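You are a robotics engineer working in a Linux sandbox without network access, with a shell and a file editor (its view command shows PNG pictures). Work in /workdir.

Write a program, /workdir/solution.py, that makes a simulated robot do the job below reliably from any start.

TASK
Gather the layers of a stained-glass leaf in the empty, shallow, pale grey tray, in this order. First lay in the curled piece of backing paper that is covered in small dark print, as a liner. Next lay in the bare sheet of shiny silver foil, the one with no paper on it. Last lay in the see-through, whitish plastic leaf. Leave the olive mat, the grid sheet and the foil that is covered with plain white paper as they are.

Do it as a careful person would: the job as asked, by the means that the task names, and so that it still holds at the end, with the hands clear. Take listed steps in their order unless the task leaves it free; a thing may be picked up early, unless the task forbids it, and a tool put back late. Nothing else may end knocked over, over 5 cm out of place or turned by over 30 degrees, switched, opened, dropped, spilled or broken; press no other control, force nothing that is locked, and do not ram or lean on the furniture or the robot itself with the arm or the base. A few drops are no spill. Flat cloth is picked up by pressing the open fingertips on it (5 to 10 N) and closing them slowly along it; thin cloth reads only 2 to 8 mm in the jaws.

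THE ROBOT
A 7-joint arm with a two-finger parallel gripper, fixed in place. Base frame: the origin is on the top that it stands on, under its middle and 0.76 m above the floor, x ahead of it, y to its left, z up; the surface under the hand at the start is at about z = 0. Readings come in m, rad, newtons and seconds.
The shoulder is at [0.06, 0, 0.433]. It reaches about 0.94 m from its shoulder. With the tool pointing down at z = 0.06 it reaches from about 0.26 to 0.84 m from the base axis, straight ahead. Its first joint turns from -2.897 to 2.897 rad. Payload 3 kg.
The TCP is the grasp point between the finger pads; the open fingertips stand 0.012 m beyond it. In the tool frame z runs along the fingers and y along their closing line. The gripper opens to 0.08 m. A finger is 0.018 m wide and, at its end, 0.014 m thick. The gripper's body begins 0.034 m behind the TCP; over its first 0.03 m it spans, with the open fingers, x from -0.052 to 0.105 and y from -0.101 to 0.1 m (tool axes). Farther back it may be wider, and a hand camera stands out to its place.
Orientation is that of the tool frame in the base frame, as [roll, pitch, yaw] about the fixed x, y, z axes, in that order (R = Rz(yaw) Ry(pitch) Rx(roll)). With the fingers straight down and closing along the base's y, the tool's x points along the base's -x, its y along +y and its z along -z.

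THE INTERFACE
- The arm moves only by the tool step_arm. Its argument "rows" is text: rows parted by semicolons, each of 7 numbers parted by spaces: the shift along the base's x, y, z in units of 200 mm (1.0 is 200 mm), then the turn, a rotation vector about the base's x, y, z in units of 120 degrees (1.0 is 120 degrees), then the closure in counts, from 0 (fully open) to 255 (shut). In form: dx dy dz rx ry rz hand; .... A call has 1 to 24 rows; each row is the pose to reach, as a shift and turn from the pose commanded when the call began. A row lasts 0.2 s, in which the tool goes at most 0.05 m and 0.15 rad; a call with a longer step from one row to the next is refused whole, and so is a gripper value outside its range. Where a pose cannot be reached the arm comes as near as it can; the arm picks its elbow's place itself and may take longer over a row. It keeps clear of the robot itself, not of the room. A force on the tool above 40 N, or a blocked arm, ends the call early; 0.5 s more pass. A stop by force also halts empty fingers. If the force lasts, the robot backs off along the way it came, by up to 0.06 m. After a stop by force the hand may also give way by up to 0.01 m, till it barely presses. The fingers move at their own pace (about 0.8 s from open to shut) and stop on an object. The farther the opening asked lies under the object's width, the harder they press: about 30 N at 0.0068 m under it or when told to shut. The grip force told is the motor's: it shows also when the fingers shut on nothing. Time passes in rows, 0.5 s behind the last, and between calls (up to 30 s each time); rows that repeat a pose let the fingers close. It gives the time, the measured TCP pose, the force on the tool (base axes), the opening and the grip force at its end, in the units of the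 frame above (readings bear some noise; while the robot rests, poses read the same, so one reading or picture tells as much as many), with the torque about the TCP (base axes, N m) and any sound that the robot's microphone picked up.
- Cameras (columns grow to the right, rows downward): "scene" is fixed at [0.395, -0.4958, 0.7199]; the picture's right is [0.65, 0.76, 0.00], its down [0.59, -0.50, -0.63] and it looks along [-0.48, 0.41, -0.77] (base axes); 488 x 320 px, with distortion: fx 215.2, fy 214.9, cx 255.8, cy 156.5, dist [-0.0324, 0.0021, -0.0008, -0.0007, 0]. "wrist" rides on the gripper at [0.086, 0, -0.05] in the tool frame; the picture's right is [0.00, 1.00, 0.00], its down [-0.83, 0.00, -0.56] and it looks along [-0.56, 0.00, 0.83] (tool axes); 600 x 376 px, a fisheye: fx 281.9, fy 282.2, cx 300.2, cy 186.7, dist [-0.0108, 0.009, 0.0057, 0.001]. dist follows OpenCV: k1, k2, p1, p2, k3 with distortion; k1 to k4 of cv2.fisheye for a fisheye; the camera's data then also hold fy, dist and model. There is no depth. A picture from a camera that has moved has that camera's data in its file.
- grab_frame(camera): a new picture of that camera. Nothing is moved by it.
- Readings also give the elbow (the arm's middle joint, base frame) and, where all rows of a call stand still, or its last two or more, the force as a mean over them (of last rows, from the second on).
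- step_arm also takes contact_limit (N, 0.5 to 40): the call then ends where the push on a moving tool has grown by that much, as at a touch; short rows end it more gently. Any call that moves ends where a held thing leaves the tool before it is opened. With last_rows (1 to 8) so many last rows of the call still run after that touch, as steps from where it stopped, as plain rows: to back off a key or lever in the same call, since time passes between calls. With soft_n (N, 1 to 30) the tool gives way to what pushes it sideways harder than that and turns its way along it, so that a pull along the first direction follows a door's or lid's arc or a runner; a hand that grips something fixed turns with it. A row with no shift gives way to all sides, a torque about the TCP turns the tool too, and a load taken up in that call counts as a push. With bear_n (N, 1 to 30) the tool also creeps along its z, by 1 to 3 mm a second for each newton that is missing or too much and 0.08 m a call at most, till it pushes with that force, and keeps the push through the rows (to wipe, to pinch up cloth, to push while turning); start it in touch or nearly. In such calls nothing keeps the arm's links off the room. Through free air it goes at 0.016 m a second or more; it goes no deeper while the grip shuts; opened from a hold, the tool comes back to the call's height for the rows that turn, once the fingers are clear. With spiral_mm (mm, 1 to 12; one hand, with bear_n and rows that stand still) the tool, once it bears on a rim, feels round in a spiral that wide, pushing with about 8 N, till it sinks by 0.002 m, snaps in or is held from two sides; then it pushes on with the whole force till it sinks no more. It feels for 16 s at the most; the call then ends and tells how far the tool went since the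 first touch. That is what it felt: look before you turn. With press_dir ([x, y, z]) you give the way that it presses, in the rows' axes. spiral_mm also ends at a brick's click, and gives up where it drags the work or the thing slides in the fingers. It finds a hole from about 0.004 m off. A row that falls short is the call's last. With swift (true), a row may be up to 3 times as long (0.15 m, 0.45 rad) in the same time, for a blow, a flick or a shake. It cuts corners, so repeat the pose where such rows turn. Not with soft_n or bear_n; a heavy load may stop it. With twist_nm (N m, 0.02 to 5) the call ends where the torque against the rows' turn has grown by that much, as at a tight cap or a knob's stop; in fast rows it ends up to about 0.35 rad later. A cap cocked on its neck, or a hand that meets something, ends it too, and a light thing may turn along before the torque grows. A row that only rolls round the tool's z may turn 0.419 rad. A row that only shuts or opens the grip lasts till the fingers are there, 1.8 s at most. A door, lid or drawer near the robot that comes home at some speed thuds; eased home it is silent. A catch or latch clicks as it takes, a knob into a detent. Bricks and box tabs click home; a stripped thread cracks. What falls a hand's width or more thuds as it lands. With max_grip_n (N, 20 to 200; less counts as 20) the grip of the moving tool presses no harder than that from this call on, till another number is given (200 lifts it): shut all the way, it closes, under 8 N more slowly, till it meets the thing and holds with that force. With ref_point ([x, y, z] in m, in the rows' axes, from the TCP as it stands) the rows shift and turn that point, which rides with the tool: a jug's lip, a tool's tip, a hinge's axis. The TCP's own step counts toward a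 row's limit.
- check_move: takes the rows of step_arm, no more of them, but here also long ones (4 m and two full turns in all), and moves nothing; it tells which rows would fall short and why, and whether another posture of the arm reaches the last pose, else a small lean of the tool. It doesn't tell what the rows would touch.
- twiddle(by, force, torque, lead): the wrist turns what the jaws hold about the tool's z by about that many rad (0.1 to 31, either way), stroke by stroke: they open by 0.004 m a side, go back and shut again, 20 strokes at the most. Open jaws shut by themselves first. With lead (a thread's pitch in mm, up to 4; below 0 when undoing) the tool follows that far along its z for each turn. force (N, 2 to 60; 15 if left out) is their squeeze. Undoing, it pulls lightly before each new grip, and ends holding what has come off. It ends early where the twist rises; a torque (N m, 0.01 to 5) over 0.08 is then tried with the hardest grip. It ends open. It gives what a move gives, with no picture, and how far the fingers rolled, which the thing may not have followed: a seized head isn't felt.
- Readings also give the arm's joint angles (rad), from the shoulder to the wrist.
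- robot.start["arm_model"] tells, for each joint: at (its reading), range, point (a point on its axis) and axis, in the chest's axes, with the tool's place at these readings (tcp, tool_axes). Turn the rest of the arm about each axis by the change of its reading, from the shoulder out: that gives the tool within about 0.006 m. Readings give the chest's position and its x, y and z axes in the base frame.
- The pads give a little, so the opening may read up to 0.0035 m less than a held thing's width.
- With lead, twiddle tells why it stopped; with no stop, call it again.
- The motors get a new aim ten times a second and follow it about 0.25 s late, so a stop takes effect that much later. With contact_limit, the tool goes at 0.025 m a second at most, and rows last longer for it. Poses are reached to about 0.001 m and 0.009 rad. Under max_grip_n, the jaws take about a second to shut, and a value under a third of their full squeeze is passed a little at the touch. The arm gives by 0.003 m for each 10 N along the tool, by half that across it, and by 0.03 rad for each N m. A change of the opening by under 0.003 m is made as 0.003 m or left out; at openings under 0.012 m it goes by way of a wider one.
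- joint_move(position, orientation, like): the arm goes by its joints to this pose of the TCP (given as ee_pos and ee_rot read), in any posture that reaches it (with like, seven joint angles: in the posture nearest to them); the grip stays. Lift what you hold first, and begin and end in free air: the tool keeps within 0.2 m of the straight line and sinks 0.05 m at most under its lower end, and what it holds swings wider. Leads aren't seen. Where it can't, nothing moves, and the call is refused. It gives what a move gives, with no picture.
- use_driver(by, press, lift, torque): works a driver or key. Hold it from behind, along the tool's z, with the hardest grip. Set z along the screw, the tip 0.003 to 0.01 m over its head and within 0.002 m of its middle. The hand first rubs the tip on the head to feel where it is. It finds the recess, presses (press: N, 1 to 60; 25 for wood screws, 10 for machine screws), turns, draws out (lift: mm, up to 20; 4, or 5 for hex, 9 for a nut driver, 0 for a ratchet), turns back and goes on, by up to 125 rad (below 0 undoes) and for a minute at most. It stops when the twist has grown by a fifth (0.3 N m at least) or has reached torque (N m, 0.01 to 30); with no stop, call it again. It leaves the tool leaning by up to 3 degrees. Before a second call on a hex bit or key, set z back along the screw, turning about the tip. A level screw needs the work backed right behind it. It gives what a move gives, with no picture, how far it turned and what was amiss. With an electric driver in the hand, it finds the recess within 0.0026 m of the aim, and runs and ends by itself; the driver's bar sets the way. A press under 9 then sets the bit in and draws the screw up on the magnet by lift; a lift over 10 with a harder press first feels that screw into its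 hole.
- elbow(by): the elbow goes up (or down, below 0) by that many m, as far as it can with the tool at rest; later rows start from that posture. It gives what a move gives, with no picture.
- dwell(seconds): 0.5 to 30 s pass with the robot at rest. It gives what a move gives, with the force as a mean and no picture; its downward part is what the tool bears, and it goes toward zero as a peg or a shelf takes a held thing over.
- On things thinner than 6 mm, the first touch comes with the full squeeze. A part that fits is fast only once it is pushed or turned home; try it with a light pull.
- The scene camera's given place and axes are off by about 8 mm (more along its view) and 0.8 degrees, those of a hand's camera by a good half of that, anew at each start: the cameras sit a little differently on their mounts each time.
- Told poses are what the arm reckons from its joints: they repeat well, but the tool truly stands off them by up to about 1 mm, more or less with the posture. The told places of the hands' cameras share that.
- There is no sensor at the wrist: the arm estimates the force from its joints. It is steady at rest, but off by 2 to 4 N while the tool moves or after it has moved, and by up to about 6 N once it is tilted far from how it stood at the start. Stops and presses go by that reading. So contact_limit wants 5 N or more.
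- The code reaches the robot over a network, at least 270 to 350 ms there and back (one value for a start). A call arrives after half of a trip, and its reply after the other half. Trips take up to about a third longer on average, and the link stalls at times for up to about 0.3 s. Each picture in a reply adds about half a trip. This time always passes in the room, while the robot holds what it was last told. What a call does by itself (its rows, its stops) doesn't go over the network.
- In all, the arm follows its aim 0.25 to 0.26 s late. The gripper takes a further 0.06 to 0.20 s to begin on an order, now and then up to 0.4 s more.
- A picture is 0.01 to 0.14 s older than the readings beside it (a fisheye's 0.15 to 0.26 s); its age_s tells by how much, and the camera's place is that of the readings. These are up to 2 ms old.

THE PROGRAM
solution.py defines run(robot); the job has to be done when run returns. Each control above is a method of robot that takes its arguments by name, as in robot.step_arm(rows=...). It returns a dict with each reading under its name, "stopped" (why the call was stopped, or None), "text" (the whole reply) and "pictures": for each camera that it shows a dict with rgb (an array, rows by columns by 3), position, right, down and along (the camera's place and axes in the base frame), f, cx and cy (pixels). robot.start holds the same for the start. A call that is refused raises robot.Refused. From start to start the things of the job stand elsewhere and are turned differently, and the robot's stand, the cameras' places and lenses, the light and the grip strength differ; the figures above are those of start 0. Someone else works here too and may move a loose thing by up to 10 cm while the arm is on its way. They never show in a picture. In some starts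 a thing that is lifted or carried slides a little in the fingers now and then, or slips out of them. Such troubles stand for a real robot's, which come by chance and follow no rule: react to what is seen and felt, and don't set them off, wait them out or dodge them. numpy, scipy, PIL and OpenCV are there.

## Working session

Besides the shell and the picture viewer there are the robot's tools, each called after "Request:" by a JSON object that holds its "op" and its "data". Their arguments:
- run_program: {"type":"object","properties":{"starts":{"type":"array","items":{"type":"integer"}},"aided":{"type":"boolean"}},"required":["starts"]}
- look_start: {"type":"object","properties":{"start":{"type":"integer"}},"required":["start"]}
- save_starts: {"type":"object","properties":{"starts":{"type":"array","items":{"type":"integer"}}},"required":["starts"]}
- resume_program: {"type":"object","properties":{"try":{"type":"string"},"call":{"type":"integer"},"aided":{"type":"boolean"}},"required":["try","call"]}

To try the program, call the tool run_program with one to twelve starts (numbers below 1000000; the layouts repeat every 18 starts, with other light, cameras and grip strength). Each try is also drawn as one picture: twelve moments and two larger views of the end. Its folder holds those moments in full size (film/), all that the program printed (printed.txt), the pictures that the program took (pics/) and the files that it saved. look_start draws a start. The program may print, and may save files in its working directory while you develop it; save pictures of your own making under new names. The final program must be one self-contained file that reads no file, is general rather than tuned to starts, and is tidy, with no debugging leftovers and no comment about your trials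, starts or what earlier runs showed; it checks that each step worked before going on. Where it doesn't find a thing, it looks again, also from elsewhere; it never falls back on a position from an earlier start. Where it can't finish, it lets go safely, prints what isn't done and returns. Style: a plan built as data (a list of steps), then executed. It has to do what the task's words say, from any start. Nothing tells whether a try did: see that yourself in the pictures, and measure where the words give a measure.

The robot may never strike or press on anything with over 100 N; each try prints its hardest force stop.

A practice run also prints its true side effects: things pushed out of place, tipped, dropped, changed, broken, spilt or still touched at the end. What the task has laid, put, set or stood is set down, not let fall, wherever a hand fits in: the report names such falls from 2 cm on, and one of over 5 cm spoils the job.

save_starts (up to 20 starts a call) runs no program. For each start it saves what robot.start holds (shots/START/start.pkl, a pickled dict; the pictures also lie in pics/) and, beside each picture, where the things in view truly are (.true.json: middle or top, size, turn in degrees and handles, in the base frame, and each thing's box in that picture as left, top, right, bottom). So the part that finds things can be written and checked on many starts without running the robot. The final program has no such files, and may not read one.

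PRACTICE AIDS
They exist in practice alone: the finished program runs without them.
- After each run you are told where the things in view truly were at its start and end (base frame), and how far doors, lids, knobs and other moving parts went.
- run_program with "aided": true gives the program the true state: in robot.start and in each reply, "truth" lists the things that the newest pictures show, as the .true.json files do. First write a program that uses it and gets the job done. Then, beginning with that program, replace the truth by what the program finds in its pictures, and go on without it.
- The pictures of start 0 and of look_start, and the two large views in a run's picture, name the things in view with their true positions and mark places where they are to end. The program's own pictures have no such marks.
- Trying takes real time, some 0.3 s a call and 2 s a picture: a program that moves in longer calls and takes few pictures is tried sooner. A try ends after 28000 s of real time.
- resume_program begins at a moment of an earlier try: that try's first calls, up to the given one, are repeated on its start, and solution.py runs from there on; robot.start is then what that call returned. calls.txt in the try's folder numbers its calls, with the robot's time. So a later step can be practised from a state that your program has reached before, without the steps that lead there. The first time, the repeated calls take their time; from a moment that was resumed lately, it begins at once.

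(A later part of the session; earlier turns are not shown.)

Request:
{"op": "run_program", "data": {"starts": [215,465,235,202,213,212], "aided": true}}

```text
start 215: the program ran to its end; ended at 286 s after 149 calls; force stops 0; side effects: none; picture: runs/048_start215/film.png
truly, at the start (base frame, m): printed backing paper middle [0.298, 0.115, 0.004], its own corners [[0.289, 0.068, 0.01], [0.357, 0.069, 0.001], [0.356, 0.163, 0.0], [0.287, 0.162, 0.01]], 77% lying open; marker tray middle [0.243, 0.524, 0.011], turned -89.0 degrees; flat foil piece middle [0.58, 0.05, 0.0], its own corners [[0.514, -0.005, 0.0], [0.653, 0.005, 0.0], [0.646, 0.105, 0.0], [0.507, 0.095, 0.0]], 100% lying open; uncolored acetate leaf middle [0.135, 0.352, 0.0], its own corners [[0.101, 0.343, 0.0], [0.145, 0.317, 0.0], [0.164, 0.36, 0.0], [0.127, 0.386, 0.0]], 100% lying open; glue stick middle [-0.12, 0.56, 0.049], turned 0.0 degrees; glue bottle middle [-0.05, 0.55, 0.088], turned 0.0 degrees; tape dispenser middle [-0.27, 0.545, 0.036], turned 0.0 degrees; embossing folder cover middle [-0.3, 0.372, 0.049], turned to -0.0 degrees (shut 0.0, open 99.0); press bed middle [-0.3, 0.375, 0.04], slid to 0.0 (shut 0.0, open 0.23); pen pot middle [0.05, 0.535, 0.049], turned 0.0 degrees; pencil middle [-0.07, 0.35, 0.004], turned 80.0 degrees; eraser middle [-0.12, 0.235, 0.006], turned 15.0 degrees; embossing press middle [-0.415, 0.375, 0.059], turned 0.0 degrees; press crank middle [-0.415, 0.249, 0.103], turned to 0.0 degrees (shut 0.0, open 360.0)
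truly, at the end (base frame, m): printed backing paper middle [0.247, 0.508, 0.007], its own corners [[0.294, 0.485, 0.004], [0.292, 0.569, 0.004], [0.198, 0.565, 0.004], [0.204, 0.497, 0.005]], 77% lying open; marker tray middle [0.243, 0.524, 0.011], turned -89.0 degrees; flat foil piece middle [0.251, 0.544, 0.009], its own corners [[0.184, 0.5, 0.017], [0.315, 0.491, 0.012], [0.315, 0.589, 0.022], [0.188, 0.596, 0.014]], 100% lying open; uncolored acetate leaf middle [0.257, 0.551, 0.01], its own corners [[0.223, 0.551, 0.005], [0.258, 0.515, 0.012], [0.285, 0.551, 0.005], [0.258, 0.585, 0.009]], 100% lying open; lid middle [0.39, 0.54, 0.066], turned 0.0 degrees; bead jar middle [0.39, 0.54, 0.034], turned 0.0 degrees; alcohol spray bottle trigger middle [0.469, 0.54, 0.18], turned to -0.0 degrees (shut 0.0, open 20.0); pen pot middle [0.05, 0.535, 0.049], turned 0.0 degrees; bone folder middle [0.263, 0.34, 0.003], turned 8.0 degrees; alcohol spray bottle middle [0.5, 0.54, 0.112], turned 0.0 degrees; fine tip cap middle [0.419, 0.335, 0.007], turned 176.0 degrees; fine tip cap middle [0.397, 0.3, 0.008], turned 82.0 degrees; fine tip cap middle [0.437, 0.336, 0.007], turned 9.0 degrees; glue bottle middle [-0.05, 0.55, 0.088], turned 0.0 degrees; marker middle [0.413, 0.258, 0.008], turned 176.0 degrees; marker middle [0.384, 0.224, 0.008], turned 87.0 degrees
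truly, parts that move: embossing folder cover turns from 0 (shut) to 99 (open) degrees: -0 at the start, -0 to -0 on the way, -0 at the end; press bed slides from 0 (shut) to 230 (open) mm: 0 at the start, 0 to 0 on the way, 0 at the end; press crank turns from 0 (shut) to 360 (open) degrees: 0 at the start, 0 to 0 on the way, 0 at the end; alcohol spray bottle trigger turns from 0 (shut) to 20 (open) degrees: -0 at the start, -0 to -0 on the way, -0 at the end
The paper, the foil and the leaf lie in the tray.

start 465: the program ran to its end; ended at 292 s after 154 calls; force stops 0; side effects: none; picture: runs/048_start465/film.png
truly, at the start (base frame, m): printed backing paper middle [0.298, 0.165, 0.004], its own corners [[0.289, 0.118, 0.01], [0.357, 0.119, 0.001], [0.356, 0.213, 0.0], [0.287, 0.212, 0.01]], 77% lying open; marker tray middle [0.214, 0.562, 0.011], turned -85.0 degrees; flat foil piece middle [0.58, 0.1, 0.0], its own corners [[0.514, 0.045, 0.0], [0.653, 0.055, 0.0], [0.646, 0.155, 0.0], [0.507, 0.145, 0.0]], 100% lying open; uncolored acetate leaf middle [0.135, 0.402, 0.0], its own corners [[0.101, 0.393, 0.0], [0.145, 0.367, 0.0], [0.164, 0.41, 0.0], [0.127, 0.436, 0.0]], 100% lying open; embossing folder cover middle [-0.3, 0.422, 0.049], turned to -0.0 degrees (shut 0.0, open 99.0); pencil middle [-0.07, 0.4, 0.004], turned 80.0 degrees; press bed middle [-0.3, 0.425, 0.04], slid to 0.0 (shut 0.0, open 0.23); eraser middle [-0.12, 0.285, 0.006], turned 15.0 degrees; glue bottle middle [-0.05, 0.6, 0.088], turned 0.0 degrees; glue stick middle [-0.12, 0.61, 0.049], turned 0.0 degrees; press crank middle [-0.415, 0.299, 0.103], turned to 0.0 degrees (shut 0.0, open 360.0); press roller middle [-0.415, 0.425, 0.071],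 turned to 0.0 degrees (shut 0.0, open 360.0); tape dispenser middle [-0.27, 0.595, 0.036], turned 0.0 degrees; pen pot middle [0.05, 0.585, 0.049], turned 0.0 degrees; cream card middle [-0.105, 0.14, 0.0], its own corners [[-0.05, 0.068, 0.0], [-0.055, 0.216, 0.0], [-0.16, 0.212, 0.0], [-0.155, 0.064, 0.0]], 100% lying open; embossing press middle [-0.415, 0.425, 0.059], turned 0.0 degrees
truly, at the end (base frame, m): printed backing paper middle [0.204, 0.545, 0.007], its own corners [[0.256, 0.525, 0.005], [0.237, 0.613, 0.004], [0.145, 0.593, 0.004], [0.163, 0.527, 0.004]], 78% lying open; marker tray middle [0.214, 0.562, 0.011], turned -85.0 degrees; flat foil piece middle [0.209, 0.581, 0.013], its own corners [[0.189, 0.522, 0.015], [0.265, 0.544, 0.023], [0.258, 0.638, 0.008], [0.187, 0.595, 0.045]], 78% lying open; uncolored acetate leaf middle [0.227, 0.595, 0.01], its own corners [[0.193, 0.592, 0.007], [0.232, 0.559, 0.008], [0.255, 0.598, 0.005], [0.225, 0.629, 0.013]], 100% lying open; lid middle [0.39, 0.59, 0.066], turned 0.0 degrees; pen pot middle [0.05, 0.585, 0.049], turned 0.0 degrees; bead jar middle [0.39, 0.59, 0.034], turned 0.0 degrees; bone folder middle [0.263, 0.39, 0.003], turned 8.0 degrees; alcohol spray bottle trigger middle [0.469, 0.59, 0.18], turned to -0.0 degrees (shut 0.0, open 20.0); glue bottle middle [-0.05, 0.6, 0.088], turned 0.0 degrees; fine tip cap middle [0.419, 0.385, 0.007], turned 176.0 degrees; alcohol spray bottle middle [0.5, 0.59, 0.112], turned 0.0 degrees; fine tip cap middle [0.397, 0.35, 0.008], turned 160.0 degrees; fine tip cap middle [0.437, 0.386, 0.007], turned 9.0 degrees; marker middle [0.413, 0.308, 0.008], turned 176.0 degrees; marker middle [0.384, 0.274, 0.008], turned -137.0 degrees
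truly, parts that move: embossing folder cover turns from 0 (shut) to 99 (open) degrees: -0 at the start, -0 to -0 on the way, -0 at the end; press bed slides from 0 (shut) to 230 (open) mm: 0 at the start, 0 to 0 on the way, 0 at the end; press crank turns from 0 (shut) to 360 (open) degrees: 0 at the start, 0 to 0 on the way, 0 at the end; press roller turns from 0 (shut) to 360 (open) degrees: 0 at the start, 0 to 0 on the way, 0 at the end; alcohol spray bottle trigger turns from 0 (shut) to 20 (open) degrees: -0 at the start, -0 to -0 on the way, -0 at the end
The paper, the foil and the leaf lie in the tray.

start 235: the program ran to its end; ended at 376 s after 226 calls; force stops 10, the hardest at 40 N; side effects: none; picture: runs/048_start235/film.png
truly, at the start (base frame, m): printed backing paper middle [0.298, 0.115, 0.004], its own corners [[0.289, 0.068, 0.01], [0.357, 0.069, 0.001], [0.356, 0.163, 0.0], [0.287, 0.162, 0.01]], 77% lying open; marker tray middle [0.2, 0.505, 0.011], turned 94.0 degrees; flat foil piece middle [0.58, 0.05, 0.0], its own corners [[0.514, -0.005, 0.0], [0.653, 0.005, 0.0], [0.646, 0.105, 0.0], [0.507, 0.095, 0.0]], 100% lying open; uncolored acetate leaf middle [0.135, 0.352, 0.0], its own corners [[0.101, 0.343, 0.0], [0.145, 0.317, 0.0], [0.164, 0.36, 0.0], [0.127, 0.386, 0.0]], 100% lying open; embossing folder cover middle [-0.3, 0.372, 0.049], turned to -0.0 degrees (shut 0.0, open 99.0); press bed middle [-0.3, 0.375, 0.04], slid to 0.0 (shut 0.0, open 0.23); glue stick middle [-0.12, 0.56, 0.049], turned 0.0 degrees; glue bottle middle [-0.05, 0.55, 0.088], turned 0.0 degrees; tape dispenser middle [-0.27, 0.545, 0.036], turned 0.0 degrees; pencil middle [-0.07, 0.35, 0.004], turned 80.0 degrees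; press roller middle [-0.415, 0.375, 0.071], turned to 0.0 degrees (shut 0.0, open 360.0); eraser middle [-0.12, 0.235, 0.006], turned 15.0 degrees; embossing press middle [-0.415, 0.375, 0.059], turned 0.0 degrees; press crank middle [-0.415, 0.249, 0.103], turned to 0.0 degrees (shut 0.0, open 360.0); pen pot middle [0.05, 0.535, 0.049], turned 0.0 degrees; stapler arm middle [-0.479, 0.55, 0.041], turned to -0.0 degrees (shut 0.0, open 9.0)
truly, at the end (base frame, m): printed backing paper middle [0.202, 0.488, 0.007], its own corners [[0.25, 0.462, 0.005], [0.243, 0.552, 0.004], [0.15, 0.544, 0.004], [0.159, 0.475, 0.004]], 77% lying open; marker tray middle [0.2, 0.505, 0.011], turned 94.0 degrees; flat foil piece middle [0.197, 0.527, 0.007], its own corners [[0.136, 0.474, 0.005], [0.266, 0.481, 0.006], [0.26, 0.58, 0.008], [0.129, 0.572, 0.009]], 100% lying open; uncolored acetate leaf middle [0.153, 0.351, 0.007], its own corners [[0.121, 0.344, 0.0], [0.161, 0.317, 0.008], [0.175, 0.358, 0.002], [0.147, 0.385, 0.008]], 100% lying open; bone folder middle [0.263, 0.34, 0.003], turned 8.0 degrees; pen pot middle [0.05, 0.535, 0.049], turned 0.0 degrees; grid paper sheet middle [0.198, 0.15, 0.0], its own corners [[-0.018, 0.01, 0.0], [0.414, 0.01, 0.0], [0.414, 0.29, 0.0], [-0.018, 0.29, 0.0]], 100% lying open; white backing paper middle [0.191, 0.145, 0.003], its own corners [[0.13, 0.084, 0.001], [0.221, 0.13, 0.018], [0.257, 0.205, 0.007], [0.11, 0.172, 0.001]], 95% lying open; crinkled foil piece middle [0.186, 0.134, 0.002], its own corners [[0.131, 0.073, 0.0], [0.243, 0.1, 0.004], [0.239, 0.194, 0.004], [0.115, 0.166, 0.001]], 100% lying open; fine tip cap middle [0.397, 0.3, 0.008], turned 93.0 degrees; marker middle [0.384, 0.224, 0.008], turned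 127.0 degrees; fine tip cap middle [0.419, 0.335, 0.007], turned 176.0 degrees; silicone mat middle [0.233, 0.117, 0.001], its own corners [[0.184, 0.024, 0.001], [0.326, 0.068, 0.001], [0.283, 0.21, 0.001], [0.14, 0.166, 0.001]], 100% lying open; pencil middle [-0.07, 0.35, 0.004], turned 80.0 degrees; marker middle [0.413, 0.258, 0.008], turned 176.0 degrees; lid middle [0.39, 0.54, 0.066], turned 0.0 degrees
truly, parts that move: embossing folder cover turns from 0 (shut) to 99 (open) degrees: -0 at the start, -0 to -0 on the way, -0 at the end; press bed slides from 0 (shut) to 230 (open) mm: 0 at the start, 0 to 0 on the way, 0 at the end; press roller turns from 0 (shut) to 360 (open) degrees: 0 at the start, 0 to 0 on the way, 0 at the end; press crank turns from 0 (shut) to 360 (open) degrees: 0 at the start, 0 to 0 on the way, 0 at the end; stapler arm turns from 0 (shut) to 9 (open) degrees: -0 at the start, -0 to -0 on the way, -0 at the end; alcohol spray bottle trigger turns from 0 (shut) to 20 (open) degrees: -0 at the start, -0 to -0 on the way, -0 at the end
Could not pick up the leaf: stopped in row 4: the force on the tool passed its limit at 40 N (the readings are from after the stop); the commanded pose is now the measured one
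Could not pick up the leaf: it did not come along
Could not pick up the leaf: it did not come along
Could not pick up the leaf: it did not come along
Could not pick up the leaf: it did not come along
Could not pick up the leaf: it did not come along
Not done: pick up the leaf; carry the leaf to the tray; lay the leaf in; see the leaf lie in the tray

start 202: the program ran to its end; ended at 273 s after 152 calls; force stops 0; side effects: none; picture: runs/048_start202/film.png
truly, at the start (base frame, m): printed backing paper middle [0.248, 0.165, 0.004], its own corners [[0.239, 0.118, 0.01], [0.307, 0.119, 0.001], [0.306, 0.213, 0.0], [0.237, 0.212, 0.01]], 77% lying open; marker tray middle [0.195, 0.565, 0.011], turned 175.0 degrees; flat foil piece middle [0.53, 0.1, 0.0], its own corners [[0.464, 0.045, 0.0], [0.603, 0.055, 0.0], [0.596, 0.155, 0.0], [0.457, 0.145, 0.0]], 100% lying open; uncolored acetate leaf middle [0.085, 0.402, 0.0], its own corners [[0.051, 0.393, 0.0], [0.095, 0.367, 0.0], [0.114, 0.41, 0.0], [0.077, 0.436, 0.0]], 100% lying open; alcohol spray bottle trigger middle [0.419, 0.59, 0.18], turned to -0.0 degrees (shut 0.0, open 20.0); lid middle [0.34, 0.59, 0.066], turned 0.0 degrees; bone folder middle [0.213, 0.39, 0.003], turned 8.0 degrees; fine tip cap middle [0.347, 0.35, 0.008], turned 28.0 degrees; fine tip cap middle [0.369, 0.385, 0.007], turned 176.0 degrees; fine tip cap middle [0.387, 0.386, 0.007], turned 9.0 degrees; marker middle [0.363, 0.308, 0.008], turned 176.0 degrees; marker middle [0.334, 0.274, 0.008], turned 5.0 degrees; bead jar middle [0.34, 0.59, 0.034], turned 0.0 degrees; marker middle [0.399, 0.31, 0.007], turned 9.0 degrees; alcohol spray bottle middle [0.45, 0.59, 0.112], turned 0.0 degrees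; fine tip cap middle [0.42, 0.338, 0.007], turned -176.0 degrees
truly, at the end (base frame, m): printed backing paper middle [0.192, 0.549, 0.007], its own corners [[0.236, 0.515, 0.005], [0.244, 0.605, 0.004], [0.15, 0.613, 0.004], [0.148, 0.544, 0.004]], 77% lying open; marker tray middle [0.195, 0.565, 0.011], turned 175.0 degrees; flat foil piece middle [0.2, 0.586, 0.011], its own corners [[0.132, 0.545, 0.016], [0.258, 0.53, 0.024], [0.272, 0.625, 0.019], [0.141, 0.642, 0.012]], 97% lying open; uncolored acetate leaf middle [0.2, 0.585, 0.007], its own corners [[0.166, 0.578, 0.008], [0.207, 0.55, 0.008], [0.229, 0.591, 0.006], [0.194, 0.619, 0.006]], 100% lying open; lid middle [0.34, 0.59, 0.066], turned 0.0 degrees; bead jar middle [0.34, 0.59, 0.034], turned 0.0 degrees; alcohol spray bottle trigger middle [0.419, 0.59, 0.18], turned to -0.0 degrees (shut 0.0, open 20.0); bone folder middle [0.213, 0.39, 0.003], turned 8.0 degrees; pen pot middle [0.0, 0.585, 0.049], turned 0.0 degrees; alcohol spray bottle middle [0.45, 0.59, 0.112], turned 0.0 degrees; fine tip cap middle [0.369, 0.385, 0.007], turned 176.0 degrees; fine tip cap middle [0.347, 0.35, 0.008], turned 80.0 degrees; fine tip cap middle [0.387, 0.386, 0.007], turned 9.0 degrees; glue bottle middle [-0.1, 0.6, 0.088], turned 0.0 degrees; marker middle [0.363, 0.308, 0.008], turned 176.0 degrees; marker middle [0.333, 0.275, 0.008], turned 82.0 degrees
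truly, parts that move: alcohol spray bottle trigger turns from 0 (shut) to 20 (open) degrees: -0 at the start, -0 to -0 on the way, -0 at the end; heat tool switch turns from -12 (shut) to 12 (open) degrees: -12 at the start, -12 to -12 on the way, -12 at the end
The paper, the foil and the leaf lie in the tray.

start 213: the program ran to its end; ended at 243 s after 132 calls; force stops 0; side effects: none; picture: runs/048_start213/film.png
truly, at the start (base frame, m): printed backing paper middle [0.298, 0.165, 0.004], its own corners [[0.289, 0.118, 0.01], [0.357, 0.119, 0.001], [0.356, 0.213, 0.0], [0.287, 0.212, 0.01]], 77% lying open; marker tray middle [0.214, 0.562, 0.011], turned -85.0 degrees; flat foil piece middle [0.58, 0.1, 0.0], its own corners [[0.514, 0.045, 0.0], [0.653, 0.055, 0.0], [0.646, 0.155, 0.0], [0.507, 0.145, 0.0]], 100% lying open; uncolored acetate leaf middle [0.135, 0.402, 0.0], its own corners [[0.101, 0.393, 0.0], [0.145, 0.367, 0.0], [0.164, 0.41, 0.0], [0.127, 0.436, 0.0]], 100% lying open; bone folder middle [0.263, 0.39, 0.003], turned 8.0 degrees; fine tip cap middle [0.397, 0.35, 0.008], turned 28.0 degrees; marker middle [0.384, 0.274, 0.008], turned 5.0 degrees; marker middle [0.413, 0.308, 0.008], turned 176.0 degrees; fine tip cap middle [0.419, 0.385, 0.007], turned 176.0 degrees; fine tip cap middle [0.437, 0.386, 0.007], turned 9.0 degrees; brush tip cap middle [0.41, 0.263, 0.008], turned 176.0 degrees; marker middle [0.449, 0.31, 0.007], turned 9.0 degrees; brush tip cap middle [0.377, 0.229, 0.008], turned -23.0 degrees; fine tip cap middle [0.47, 0.338, 0.007], turned -176.0 degrees; brush tip cap middle [0.457, 0.265, 0.007], turned 9.0 degrees; marker middle [0.475, 0.261, 0.007], turned -176.0 degrees
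truly, at the end (base frame, m): printed backing paper middle [0.222, 0.545, 0.007], its own corners [[0.273, 0.524, 0.005], [0.257, 0.613, 0.004], [0.164, 0.595, 0.004], [0.181, 0.528, 0.004]], 78% lying open; marker tray middle [0.214, 0.562, 0.011], turned -85.0 degrees; flat foil piece middle [0.207, 0.581, 0.009], its own corners [[0.148, 0.526, 0.023], [0.28, 0.539, 0.015], [0.27, 0.637, 0.012], [0.135, 0.623, 0.014]], 100% lying open; uncolored acetate leaf middle [0.217, 0.582, 0.009], its own corners [[0.183, 0.579, 0.005], [0.221, 0.546, 0.009], [0.246, 0.585, 0.005], [0.215, 0.617, 0.011]], 100% lying open; lid middle [0.39, 0.59, 0.066], turned 0.0 degrees; pen pot middle [0.05, 0.585, 0.049], turned 0.0 degrees; bead jar middle [0.39, 0.59, 0.034], turned 0.0 degrees; bone folder middle [0.263, 0.39, 0.003], turned 8.0 degrees; alcohol spray bottle trigger middle [0.469, 0.59, 0.18], turned to -0.0 degrees (shut 0.0, open 20.0); glue bottle middle [-0.05, 0.6, 0.088], turned 0.0 degrees; fine tip cap middle [0.419, 0.385, 0.007], turned 176.0 degrees; alcohol spray bottle middle [0.5, 0.59, 0.112], turned 0.0 degrees; fine tip cap middle [0.397, 0.35, 0.008], turned 156.0 degrees; fine tip cap middle [0.437, 0.386, 0.007], turned 9.0 degrees; marker middle [0.413, 0.308, 0.008], turned 176.0 degrees; marker middle [0.384, 0.274, 0.008], turned -132.0 degrees
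truly, parts that move: alcohol spray bottle trigger turns from 0 (shut) to 20 (open) degrees: -0 at the start, -0 to -0 on the way, -0 at the end; heat tool switch turns from -12 (shut) to 12 (open) degrees: -12 at the start, -12 to -12 on the way, -12 at the end
The paper, the foil and the leaf lie in the tray.

start 212: the program ran to its end; ended at 281 s after 145 calls; force stops 0; side effects: none; picture: runs/048_start212/film.png
truly, at the start (base frame, m): printed backing paper middle [0.298, 0.115, 0.004], its own corners [[0.289, 0.068, 0.01], [0.357, 0.069, 0.001], [0.356, 0.163, 0.0], [0.287, 0.162, 0.01]], 77% lying open; marker tray middle [0.237, 0.502, 0.011], turned -101.0 degrees; flat foil piece middle [0.58, 0.05, 0.0], its own corners [[0.514, -0.005, 0.0], [0.653, 0.005, 0.0], [0.646, 0.105, 0.0], [0.507, 0.095, 0.0]], 100% lying open; uncolored acetate leaf middle [0.135, 0.352, 0.0], its own corners [[0.101, 0.343, 0.0], [0.145, 0.317, 0.0], [0.164, 0.36, 0.0], [0.127, 0.386, 0.0]], 100% lying open; pen pot middle [0.05, 0.535, 0.049], turned 0.0 degrees; bone folder middle [0.263, 0.34, 0.003], turned 8.0 degrees; glue bottle middle [-0.05, 0.55, 0.088], turned 0.0 degrees; lid middle [0.39, 0.54, 0.066], turned 0.0 degrees; pencil middle [-0.07, 0.35, 0.004], turned 80.0 degrees; bead jar middle [0.39, 0.54, 0.034], turned 0.0 degrees; fine tip cap middle [0.397, 0.3, 0.008], turned 28.0 degrees; grid paper sheet middle [0.198, 0.15, 0.0], its own corners [[-0.018, 0.01, 0.0], [0.414, 0.01, 0.0], [0.414, 0.29, 0.0], [-0.018, 0.29, 0.0]], 100% lying open; white backing paper middle [0.191, 0.145, 0.003], its own corners [[0.13, 0.084, 0.001], [0.221, 0.13, 0.018], [0.257, 0.205, 0.007], [0.11, 0.172, 0.001]], 95% lying open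; alcohol spray bottle trigger middle [0.469, 0.54, 0.18], turned to -0.0 degrees (shut 0.0, open 20.0); fine tip cap middle [0.419, 0.335, 0.007], turned 176.0 degrees; crinkled foil piece middle [0.186, 0.134, 0.002], its own corners [[0.131, 0.073, 0.0], [0.243, 0.1, 0.004], [0.239, 0.194, 0.004], [0.115, 0.166, 0.001]], 100% lying open
truly, at the end (base frame, m): printed backing paper middle [0.231, 0.485, 0.007], its own corners [[0.274, 0.45, 0.005], [0.284, 0.54, 0.004], [0.19, 0.55, 0.004], [0.187, 0.481, 0.004]], 77% lying open; marker tray middle [0.237, 0.502, 0.011], turned -101.0 degrees; flat foil piece middle [0.238, 0.522, 0.009], its own corners [[0.166, 0.485, 0.02], [0.296, 0.461, 0.009], [0.312, 0.558, 0.017], [0.181, 0.581, 0.015]], 100% lying open; uncolored acetate leaf middle [0.248, 0.523, 0.009], its own corners [[0.215, 0.53, 0.005], [0.242, 0.487, 0.011], [0.276, 0.517, 0.005], [0.256, 0.557, 0.009]], 100% lying open; lid middle [0.39, 0.54, 0.066], turned 0.0 degrees; bead jar middle [0.39, 0.54, 0.034], turned 0.0 degrees; bone folder middle [0.263, 0.34, 0.003], turned 8.0 degrees; pen pot middle [0.05, 0.535, 0.049], turned 0.0 degrees; alcohol spray bottle trigger middle [0.469, 0.54, 0.18], turned to -0.0 degrees (shut 0.0, open 20.0); fine tip cap middle [0.419, 0.335, 0.007], turned 176.0 degrees; alcohol spray bottle middle [0.5, 0.54, 0.112], turned 0.0 degrees; fine tip cap middle [0.397, 0.3, 0.008], turned 157.0 degrees; fine tip cap middle [0.437, 0.336, 0.007], turned 9.0 degrees; glue bottle middle [-0.05, 0.55, 0.088], turned 0.0 degrees; marker middle [0.413, 0.258, 0.008], turned 176.0 degrees; marker middle [0.384, 0.224, 0.008], turned -151.0 degrees
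truly, parts that move: alcohol spray bottle trigger turns from 0 (shut) to 20 (open) degrees: -0 at the start, -0 to -0 on the way, -0 at the end; heat tool switch turns from -12 (shut) to 12 (open) degrees: -12 at the start, -12 to -12 on the way, -12 at the end
The paper, the foil and the leaf lie in the tray.
```

```bash
cd /workdir; sed -n '/== find the plastic leaf/,$p' runs/048_start235/log.txt | grep -v "^  check\|== draw\|fit_tray" | sed 's/stopped in row \([0-9]\): the force on the tool passed.*; the c/F40 r\1/; s/; the commanded pose is now the measured one//' | cut -c1-210
```

```text
== find the plastic leaf
    find_leaf [135, 350] a0 r2.22 | aceta c[135,352,0] top0 o1.0 [[101,343,0],[145,317,0],[164,360,0],[127,386,0]]
    find_leaf [144, 351] a0 r1.49 | aceta c[135,352,0] top0 o1.0 [[101,343,0],[145,317,0],[164,360,0],[127,386,0]]
    find_leaf [134, 349] a0 r2.22 | aceta c[135,352,0] top0 o1.0 [[101,343,0],[145,317,0],[164,360,0],[127,386,0]]
    find_leaf [466, -80] a0 r0.31 | aceta c[135,352,0] top0 o1.0 [[101,343,0],[145,317,0],[164,360,0],[127,386,0]]
FOOL find_leaf [-0.0281565  -0.05282412]
  #104 pic x21_find_leaf p[107, 290, 170] w80.1
    find_leaf [139, 348] a0 r2.22 | aceta c[135,352,0] top0 o1.0 [[101,343,0],[145,317,0],[164,360,0],[127,386,0]]
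  #107 pic x22_find_leaf p[138, 340, 110] w80.1
    find_leaf [134, 350] a0 r2.22 | aceta c[135,352,0] top0 o1.0 [[101,343,0],[145,317,0],[164,360,0],[127,386,0]]
== pick up the leaf
  #109 t216 p[141.6,349.8,59.6] y90 r+0.4 F[0.4,-0.9,0.4] w54.0 g0.1   aceta c[135,352,0] top0 o1.0 [[101,343,0],[145,317,0],[164,360,0],[127,386,0]]
  #110 t219 p[141.1,350.9,14.7] y90 r+0.4 F[-0.2,-0.4,0.3] w54.0 g0.1 contact_limit   aceta c[135,352,0] top0 o1.0 [[101,343,0],[145,317,0],[164,360,0],[127,386,0]]
  #111 t220 p[142.1,351.1,13.1] y90 r+0.7 F[-0.8,-0.4,-0.7] w54.0 g0.2 bear_n  STOP F40 r4 aceta c[134,352,0] top0 o1.0 [[100,343,0],[144,317,0],[163,360,0],[126,386,0]]
  #112 t223 p[154.4,349.8,13.7] y90 r+1.2 F[0.1,-1.0,4.0] w22.2 g1.5 bear_n  STOP F40 r5 aceta c[144,350,3] top13 o1.0 [[113,339,0],[157,318,8],[165,359,1],[135,383,0]]
  #113 t226 p[154.3,350.5,13.4] y90 r+1.2 F[0.8,-0.6,5.5] w22.5 g0.8 bear_n  STOP F40 r5 aceta c[138,350,2] top10 o1.0 [[107,337,0],[152,317,6],[165,360,1],[127,382,1]]
  #114 t228 p[154.3,350.6,14.9] y90 r+0.9 F[-0.3,-0.6,1.3] w22.8 g0.0 bear_n  STOP F40 r5 aceta c[137,349,2] top5 o1.0 [[104,338,0],[149,316,4],[165,359,1],[126,382,2]]
  #115 t229 p[154.8,351.0,13.6] y90 r+0.8 F[-0.8,-0.2,5.0] w22.8 g0.0 bear_n  STOP F40 r4 aceta c[137,349,1] top3 o1.0 [[104,338,0],[149,315,2],[165,359,1],[126,382,1]]
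!! SETBACK Setback('F40 r4ommanded pose is now the measured one')
  #116 t231 p[154.5,351.1,26.3] y90 r+0.9 F[-0.5,-0.8,-0.5] w22.8 g0.2   aceta c[137,349,2] top5 o1.0 [[104,338,0],[149,315,3],[165,359,1],[126,382,3]]
  #117 t232 p[154.8,350.8,64.9] y90 r-0.0 F[-0.5,0.1,-1.1] w22.8 g0.2   aceta c[137,349,2] top5 o1.0 [[104,338,0],[149,315,3],[165,359,1],[126,382,3]]
  #118 t234 p[154.5,350.7,64.9] y90 r-0.0 F[0.2,-0.1,-0.2] w22.8 g0.0   aceta c[137,349,2] top5 o1.0 [[104,338,0],[149,315,3],[165,359,1],[126,382,3]]
  #119 pic x23_pick_leaf p[154, 351, 65] w22.8
    find_leaf [136, 348] a0 r2.22 | aceta c[137,349,2] top5 o1.0 [[104,338,0],[149,315,3],[165,359,1],[126,382,3]]
  #120 t235 p[154.5,350.8,70.3] y90 r-0.0 F[-0.8,0.1,-1.6] w22.8 g0.1   aceta c[137,349,2] top5 o1.0 [[104,338,0],[149,315,3],[165,359,1],[126,382,3]]
== find the plastic leaf
  #124 pic x24_find_leaf p[134, 340, 170] w80.1
    find_leaf [136, 348] a0 r2.22 | aceta c[137,349,2] top5 o1.0 [[104,338,0],[149,315,3],[165,359,1],[126,382,3]]
  #127 pic x25_find_leaf p[136, 337, 110] w80.1
    find_leaf [136, 348] a0 r2.22 | aceta c[137,349,2] top5 o1.0 [[104,338,0],[149,315,3],[165,359,1],[126,382,3]]
== pick up the leaf
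  #129 t245 p[143.0,349.3,60.0] y105 r+0.8 F[-0.4,0.7,0.2] w53.7 g0.0   aceta c[137,349,2] top5 o1.0 [[104,338,0],[149,315,3],[165,359,1],[126,382,3]]
  #130 t248 p[143.2,349.8,14.6] y105 r+0.8 F[-0.3,1.2,1.1] w53.7 g0.1 contact_limit   aceta c[137,349,2] top5 o1.0 [[104,338,0],[149,315,3],[165,359,1],[126,382,3]]
  #131 t250 p[143.4,350.4,13.8] y105 r+0.9 F[0.4,1.2,0.1] w53.7 g0.0 bear_n  STOP F40 r6 aceta c[137,348,2] top5 o1.0 [[104,336,0],[150,315,3],[164,359,1],[125,381,3]]
  #132 t252 p[150.8,352.5,13.5] y105 r+1.2 F[-0.9,0.0,4.3] w21.6 g2.6 bear_n  STOP F40 r5 aceta c[141,349,3] top11 o1.0 [[110,337,0],[155,316,3],[160,358,2],[131,382,2]]
  #133 t254 p[154.4,352.5,13.0] y105 r+1.1 F[-0.1,-0.3,11.1] w15.3 g3.9 bear_n   aceta c[142,347,2] top9 o1.0 [[111,334,1],[157,315,4],[161,357,1],[130,379,1]]
  #134 t256 p[154.7,353.0,24.4] y105 r+0.6 F[-0.1,0.9,-0.9] w23.7 g0.0   aceta c[140,346,3] top7 o1.0 [[108,332,0],[155,313,4],[165,358,1],[126,378,4]]
  #135 t257 p[154.4,352.3,65.0] y105 r-0.1 F[-0.5,-0.6,0.2] w23.7 g0.1   aceta c[140,346,3] top7 o1.0 [[108,332,0],[155,313,4],[165,358,1],[126,378,4]]
  #136 t258 p[154.3,352.5,64.8] y105 r+0.0 F[-0.5,-0.6,0.3] w23.7 g0.1   aceta c[140,346,3] top7 o1.0 [[108,332,0],[155,313,4],[165,358,1],[126,378,4]]
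  #137 pic x26_pick_leaf p[154, 352, 65] w23.7
    find_leaf [137, 345] a0 r2.22 | aceta c[140,346,3] top7 o1.0 [[108,332,0],[155,313,4],[165,358,1],[126,378,4]]
!! SETBACK Setback('it did not come along')
  #138 t260 p[154.3,352.5,64.9] y105 r+0.0 F[-0.5,-0.4,0.3] w23.7 g0.0   aceta c[140,346,3] top7 o1.0 [[108,332,0],[155,313,4],[165,358,1],[126,378,4]]
  #139 t261 p[154.3,352.5,64.9] y105 r+0.0 F[-0.5,-0.5,0.3] w23.7 g0.0   aceta c[140,346,3] top7 o1.0 [[108,332,0],[155,313,4],[165,358,1],[126,378,4]]
  #140 pic x27_pick_leaf p[154, 352, 65] w23.7
    find_leaf [137, 345] a0 r2.22 | aceta c[140,346,3] top7 o1.0 [[108,332,0],[155,313,4],[165,358,1],[126,378,4]]
  #141 t263 p[154.5,352.8,69.8] y105 r-0.1 F[0.9,0.0,-1.2] w23.7 g0.0   aceta c[140,346,3] top7 o1.0 [[108,332,0],[155,313,4],[165,358,1],[126,378,4]]
== find the plastic leaf
  #145 pic x28_find_leaf p[135, 337, 170] w79.8
    find_leaf [138, 344] a0 r2.22 | aceta c[140,346,3] top7 o1.0 [[108,332,0],[155,313,4],[165,358,1],[126,378,4]]
  #148 pic x29_find_leaf p[138, 334, 110] w79.8
    find_leaf [140, 347] a0 r2.22 | aceta c[140,346,3] top7 o1.0 [[108,332,0],[155,313,4],[165,358,1],[126,378,4]]
== pick up the leaf
  #150 t273 p[146.9,349.2,59.9] y105 r+0.7 F[-0.8,-0.5,-0.5] w54.0 g0.0   aceta c[140,346,3] top7 o1.0 [[108,332,0],[155,313,4],[165,358,1],[126,378,4]]
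  #151 t276 p[147.4,349.3,14.4] y105 r+0.7 F[0.9,-0.4,0.4] w54.0 g0.1 contact_limit   aceta c[140,346,3] top7 o1.0 [[108,332,0],[155,313,4],[165,358,1],[126,378,4]]
  #152 t277 p[147.3,349.6,13.4] y105 r+0.9 F[0.6,1.2,0.4] w54.0 g0.0 bear_n  STOP F40 r4 aceta c[139,344,2] top6 o1.0 [[107,331,0],[154,312,4],[164,356,1],[126,377,3]]
  #153 t280 p[160.0,353.0,13.6] y105 r+0.9 F[-0.3,1.5,7.0] w24.3 g0.8 bear_n   aceta c[159,350,7] top18 o0.9 [[131,337,0],[176,321,10],[170,359,2],[149,382,4]]
  #154 t281 p[158.8,352.7,23.9] y105 r+0.8 F[-1.1,0.0,-0.8] w24.0 g1.0   aceta c[155,347,14] top27 o0.89 [[130,331,0],[172,318,23],[169,358,13],[142,378,9]]
  #155 t283 p[159.2,352.3,65.1] y105 r-0.0 F[-0.8,1.1,-0.6] w24.0 g0.0   aceta c[140,349,6] top14 o1.0 [[108,341,0],[151,315,3],[163,358,2],[132,383,10]]
  #156 t284 p[159.2,352.4,64.9] y105 r-0.0 F[-0.7,1.1,-0.5] w24.0 g0.1   aceta c[140,349,6] top14 o1.0 [[108,341,0],[151,315,4],[163,358,2],[132,383,9]]
  #157 pic x30_pick_leaf p[159, 352, 65] w24.0
    find_leaf [137, 350] a0 r2.22 | aceta c[140,349,6] top14 o1.0 [[108,341,0],[151,315,4],[163,358,2],[132,383,9]]
!! SETBACK Setback('it did not come along')
  #158 t286 p[159.2,352.4,65.0] y105 r-0.0 F[-0.7,1.1,-0.5] w24.0 g0.0   aceta c[140,349,6] top14 o1.0 [[108,341,0],[151,315,4],[163,358,2],[132,383,9]]
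  #159 t287 p[159.2,352.4,65.0] y105 r-0.0 F[-0.8,1.1,-0.5] w24.0 g0.1   aceta c[140,349,6] top14 o1.0 [[108,341,0],[151,315,4],[163,358,2],[132,383,9]]
  #160 pic x31_pick_leaf p[159, 352, 65] w24.0
    find_leaf [137, 350] a0 r2.22 | aceta c[140,349,6] top14 o1.0 [[108,341,0],[151,315,4],[163,358,2],[132,383,9]]
  #161 t289 p[159.4,352.3,70.3] y105 r-0.0 F[-0.7,0.3,-1.4] w24.0 g0.1   aceta c[140,349,6] top14 o1.0 [[108,341,0],[151,315,4],[163,358,2],[132,383,9]]
== find the plastic leaf
  #165 pic x32_find_leaf p[140, 337, 170] w80.1
    find_leaf [139, 349] a0 r2.22 | aceta c[140,349,6] top14 o1.0 [[108,341,0],[151,315,4],[163,358,2],[132,383,9]]
  #168 pic x33_find_leaf p[139, 339, 111] w80.1
    find_leaf [138, 350] a0 r2.22 | aceta c[140,349,6] top14 o1.0 [[108,341,0],[151,315,4],[163,358,2],[132,383,9]]
== pick up the leaf
  #170 t298 p[145.1,351.4,60.2] y105 r+0.7 F[-0.4,0.7,0.7] w53.7 g0.1   aceta c[140,349,6] top14 o1.0 [[108,341,0],[151,315,4],[163,358,2],[132,383,9]]
  #171 t301 p[145.5,351.6,15.0] y105 r+0.7 F[-1.7,1.0,0.5] w53.7 g0.0 contact_limit   aceta c[140,349,6] top14 o1.0 [[108,341,0],[151,315,3],[163,358,2],[132,383,9]]
  #172 t302 p[146.0,353.1,14.2] y105 r+0.9 F[-0.3,0.8,-0.1] w53.7 g0.0 bear_n  STOP F40 r5 aceta c[141,351,5] top13 o1.0 [[108,343,0],[151,316,3],[164,358,2],[133,384,7]]
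  #173 t304 p[155.4,354.7,14.0] y105 r+1.1 F[-2.9,0.0,4.6] w22.8 g2.9 bear_n   aceta c[154,354,8] top22 o0.85 [[127,344,0],[169,323,10],[164,361,5],[148,386,9]]
  #174 t306 p[156.0,354.1,23.2] y105 r+0.8 F[0.2,0.1,-0.2] w25.5 g1.6   aceta c[149,351,13] top27 o0.95 [[121,340,0],[164,319,16],[167,361,14],[138,383,12]]
  #175 t308 p[156.3,353.8,65.2] y105 r-0.2 F[0.5,-0.3,0.1] w23.4 g0.0   aceta c[144,348,7] top15 o1.0 [[113,336,0],[159,315,4],[164,359,2],[132,380,10]]
  #176 t309 p[156.3,353.9,65.2] y105 r-0.2 F[0.4,-0.2,0.2] w23.4 g0.0   aceta c[144,348,7] top15 o1.0 [[113,336,0],[159,315,4],[164,359,2],[132,380,10]]
  #177 pic x34_pick_leaf p[156, 354, 65] w23.4
    find_leaf [141, 349] a0 r2.22 | aceta c[144,348,7] top15 o1.0 [[113,336,0],[159,315,4],[164,359,2],[132,380,10]]
!! SETBACK Setback('it did not come along')
  #178 t311 p[156.2,353.8,65.1] y105 r-0.2 F[0.4,-0.3,0.2] w23.4 g0.1   aceta c[144,348,7] top15 o1.0 [[113,336,0],[159,315,4],[164,359,2],[132,380,10]]
  #179 t312 p[156.2,353.8,65.1] y105 r-0.2 F[0.4,-0.3,0.2] w23.4 g0.0   aceta c[144,348,7] top15 o1.0 [[113,336,0],[159,315,4],[164,359,2],[132,380,10]]
  #180 pic x35_pick_leaf p[156, 354, 65] w23.4
    find_leaf [140, 349] a0 r2.22 | aceta c[144,348,7] top15 o1.0 [[113,336,0],[159,315,4],[164,359,2],[132,380,10]]
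  #181 t314 p[156.0,354.0,70.5] y105 r-0.2 F[-0.8,0.5,-1.8] w23.4 g0.1   aceta c[144,348,7] top15 o1.0 [[113,336,0],[159,315,4],[164,359,2],[132,380,10]]
== find the plastic leaf
  #185 pic x36_find_leaf p[138, 339, 170] w80.1
    find_leaf [141, 347] a0 r2.22 | aceta c[144,348,7] top15 o1.0 [[113,336,0],[159,315,4],[164,359,2],[132,380,10]]
  #188 pic x37_find_leaf p[141, 337, 110] w80.1
    find_leaf [142, 348] a0 r2.22 | aceta c[144,348,7] top15 o1.0 [[113,336,0],[159,315,4],[164,359,2],[132,380,10]]
== pick up the leaf
  #190 t324 p[149.0,349.7,60.5] y105 r+0.6 F[0.2,0.0,0.8] w53.7 g0.0   aceta c[144,348,7] top15 o1.0 [[113,336,0],[159,315,4],[164,359,2],[132,380,10]]
  #191 t326 p[149.0,350.0,15.0] y105 r+0.6 F[0.1,0.0,1.5] w53.7 g0.0 contact_limit   aceta c[143,348,6] top15 o1.0 [[112,335,0],[158,315,3],[164,359,2],[131,380,9]]
  #192 t328 p[149.7,351.5,13.8] y105 r+1.0 F[0.3,0.0,0.9] w53.7 g0.0 bear_n  STOP F40 r6 aceta c[144,349,5] top14 o1.0 [[112,337,0],[158,316,3],[165,359,2],[132,381,7]]
  #193 t330 p[160.0,352.9,13.6] y105 r+1.0 F[-2.6,-0.3,10.5] w22.5 g3.5 bear_n   aceta c[158,351,6] top19 o0.87 [[130,340,0],[174,321,6],[169,360,2],[151,383,6]]
  #194 t332 p[160.4,351.9,24.0] y105 r+0.6 F[-2.3,0.8,-1.8] w22.8 g0.8   aceta c[154,349,13] top28 o0.91 [[125,339,0],[168,317,12],[169,359,12],[144,382,14]]
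  #195 t334 p[159.9,352.1,65.1] y105 r-0.1 F[-1.2,-0.2,0.0] w22.8 g0.0   aceta c[149,352,7] top16 o1.0 [[117,342,0],[162,319,3],[170,362,2],[139,385,10]]
  #196 t335 p[160.0,352.1,65.0] y105 r-0.1 F[-1.6,-0.1,0.1] w22.8 g0.1   aceta c[149,352,7] top15 o1.0 [[117,342,0],[162,319,4],[170,362,2],[139,385,10]]
  #197 pic x38_pick_leaf p[160, 352, 65] w22.8
    find_leaf [147, 348] a0 r2.22 | aceta c[149,352,7] top15 o1.0 [[117,342,0],[162,319,4],[170,362,2],[139,385,10]]
!! SETBACK Setback('it did not come along')
  #198 t337 p[160.0,352.1,65.0] y105 r-0.1 F[-1.6,-0.1,0.1] w22.8 g0.0   aceta c[149,352,7] top15 o1.0 [[117,342,0],[162,319,4],[170,362,2],[139,385,10]]
  #199 t338 p[160.0,352.1,65.0] y105 r-0.1 F[-1.6,-0.1,0.1] w22.8 g0.1   aceta c[149,352,7] top15 o1.0 [[117,342,0],[162,319,4],[170,362,2],[139,385,10]]
  #200 pic x39_pick_leaf p[160, 352, 65] w22.8
    find_leaf [147, 356] a0 r2.22 | aceta c[149,352,7] top15 o1.0 [[117,342,0],[162,319,4],[170,362,2],[139,385,10]]
  #201 t339 p[160.1,352.7,70.3] y105 r-0.1 F[-1.3,0.4,-0.9] w22.8 g0.0   aceta c[149,352,7] top15 o1.0 [[117,342,0],[162,319,4],[170,362,2],[139,385,10]]
== find the plastic leaf
  #205 pic x40_find_leaf p[142, 339, 170] w80.1
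    find_leaf [147, 352] a0 r2.22 | aceta c[149,352,7] top15 o1.0 [[117,342,0],[162,319,4],[170,362,2],[139,385,10]]
  #208 pic x41_find_leaf p[147, 343, 110] w80.1
    find_leaf [146, 353] a0 r2.22 | aceta c[149,352,7] top15 o1.0 [[117,342,0],[162,319,4],[170,362,2],[139,385,10]]
== pick up the leaf
  #210 t349 p[154.3,354.1,60.1] y90 r+0.9 F[-1.4,-0.8,0.0] w53.7 g0.1   aceta c[149,352,7] top15 o1.0 [[117,342,0],[162,319,4],[170,362,2],[139,385,10]]
  #211 t352 p[153.5,354.3,15.3] y90 r+0.9 F[-0.5,0.4,1.5] w53.7 g0.0 contact_limit   aceta c[149,353,6] top13 o1.0 [[117,342,1],[162,320,6],[170,362,2],[139,386,8]]
  #212 t354 p[153.7,354.3,12.9] y90 r+0.9 F[-1.3,-2.6,9.1] w53.7 g0.0 bear_n   aceta c[149,353,4] top11 o1.0 [[117,342,0],[162,319,4],[171,362,1],[139,386,3]]
  #213 t356 p[166.2,353.6,14.0] y90 r+1.2 F[-1.1,0.1,3.5] w24.3 g0.9 bear_n   aceta c[166,352,10] top21 o0.72 [[142,341,0],[171,320,17],[176,361,5],[164,384,6]]
  #214 t358 p[166.3,353.2,23.3] y90 r+0.7 F[-0.5,0.0,1.0] w24.3 g0.2   aceta c[162,352,15] top27 o0.84 [[137,341,0],[169,319,23],[178,362,15],[157,385,11]]
  #215 t359 p[165.5,352.5,64.6] y90 r-0.1 F[0.4,-0.2,-2.2] w24.0 g0.0   aceta c[151,352,7] top13 o1.0 [[119,345,0],[159,318,8],[173,359,2],[145,386,8]]
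  #216 t360 p[165.6,352.8,64.5] y90 r-0.1 F[0.4,-0.2,-2.1] w24.0 g0.0   aceta c[151,352,7] top13 o1.0 [[119,345,0],[159,318,8],[173,359,2],[145,386,8]]
  #217 pic x42_pick_leaf p[166, 353, 64] w24.0
    find_leaf [153, 353] a0 r2.22 | aceta c[151,352,7] top13 o1.0 [[119,345,0],[159,318,8],[173,359,2],[145,386,8]]
!! SETBACK Setback('it did not come along')
  #218 t362 p[165.6,352.8,64.5] y90 r-0.1 F[0.3,-0.4,-2.1] w24.0 g0.0   aceta c[151,352,7] top13 o1.0 [[119,345,0],[159,318,8],[173,359,2],[145,386,8]]
  #219 t363 p[153.7,353.8,64.3] y90 r-0.1 F[1.0,1.2,-2.0] w24.0 g0.0   aceta c[151,352,7] top13 o1.0 [[119,345,0],[159,318,8],[173,359,2],[145,386,8]]
  #220 t365 p[153.6,353.0,35.3] y90 r-0.1 F[0.0,0.1,0.7] w24.0 g0.1 contact_limit   aceta c[151,352,7] top13 o1.0 [[119,345,0],[159,318,8],[173,359,2],[145,386,8]]
  #221 t367 p[163.1,353.4,21.9] y90 r-0.1 F[-1.1,0.6,-0.1] w24.0 g0.0   aceta c[151,352,6] top13 o1.0 [[119,345,0],[159,317,8],[173,358,1],[146,386,7]]
  #222 t370 p[176.1,352.9,21.6] y90 r-0.1 F[-1.5,1.4,-0.1] w50.1 g0.0   aceta c[153,351,7] top13 o1.0 [[121,344,0],[161,317,8],[175,358,2],[147,385,8]]
  #223 t372 p[175.9,352.7,34.2] y90 r-0.1 F[0.1,0.8,0.2] w50.1 g0.0   aceta c[153,351,7] top13 o1.0 [[121,344,0],[161,317,8],[175,358,2],[147,385,8]]
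  #224 t373 p[175.9,352.8,69.7] y90 r-0.1 F[-1.2,1.2,-0.8] w50.1 g0.1   aceta c[153,351,7] top13 o1.0 [[121,344,0],[161,317,8],[175,358,2],[147,385,8]]
END tray[200, 505] 94.0 print c[202,488,7] top21 o0.77 [[250,462,5],[243,552,4],[150,544,4],[159,475,4]] flat  c[197,527,7] top14 o1.0 [[136,474,5],[266,481,6],[260,580,8],[129,572,9]] aceta c[153,351,7] top13 
```

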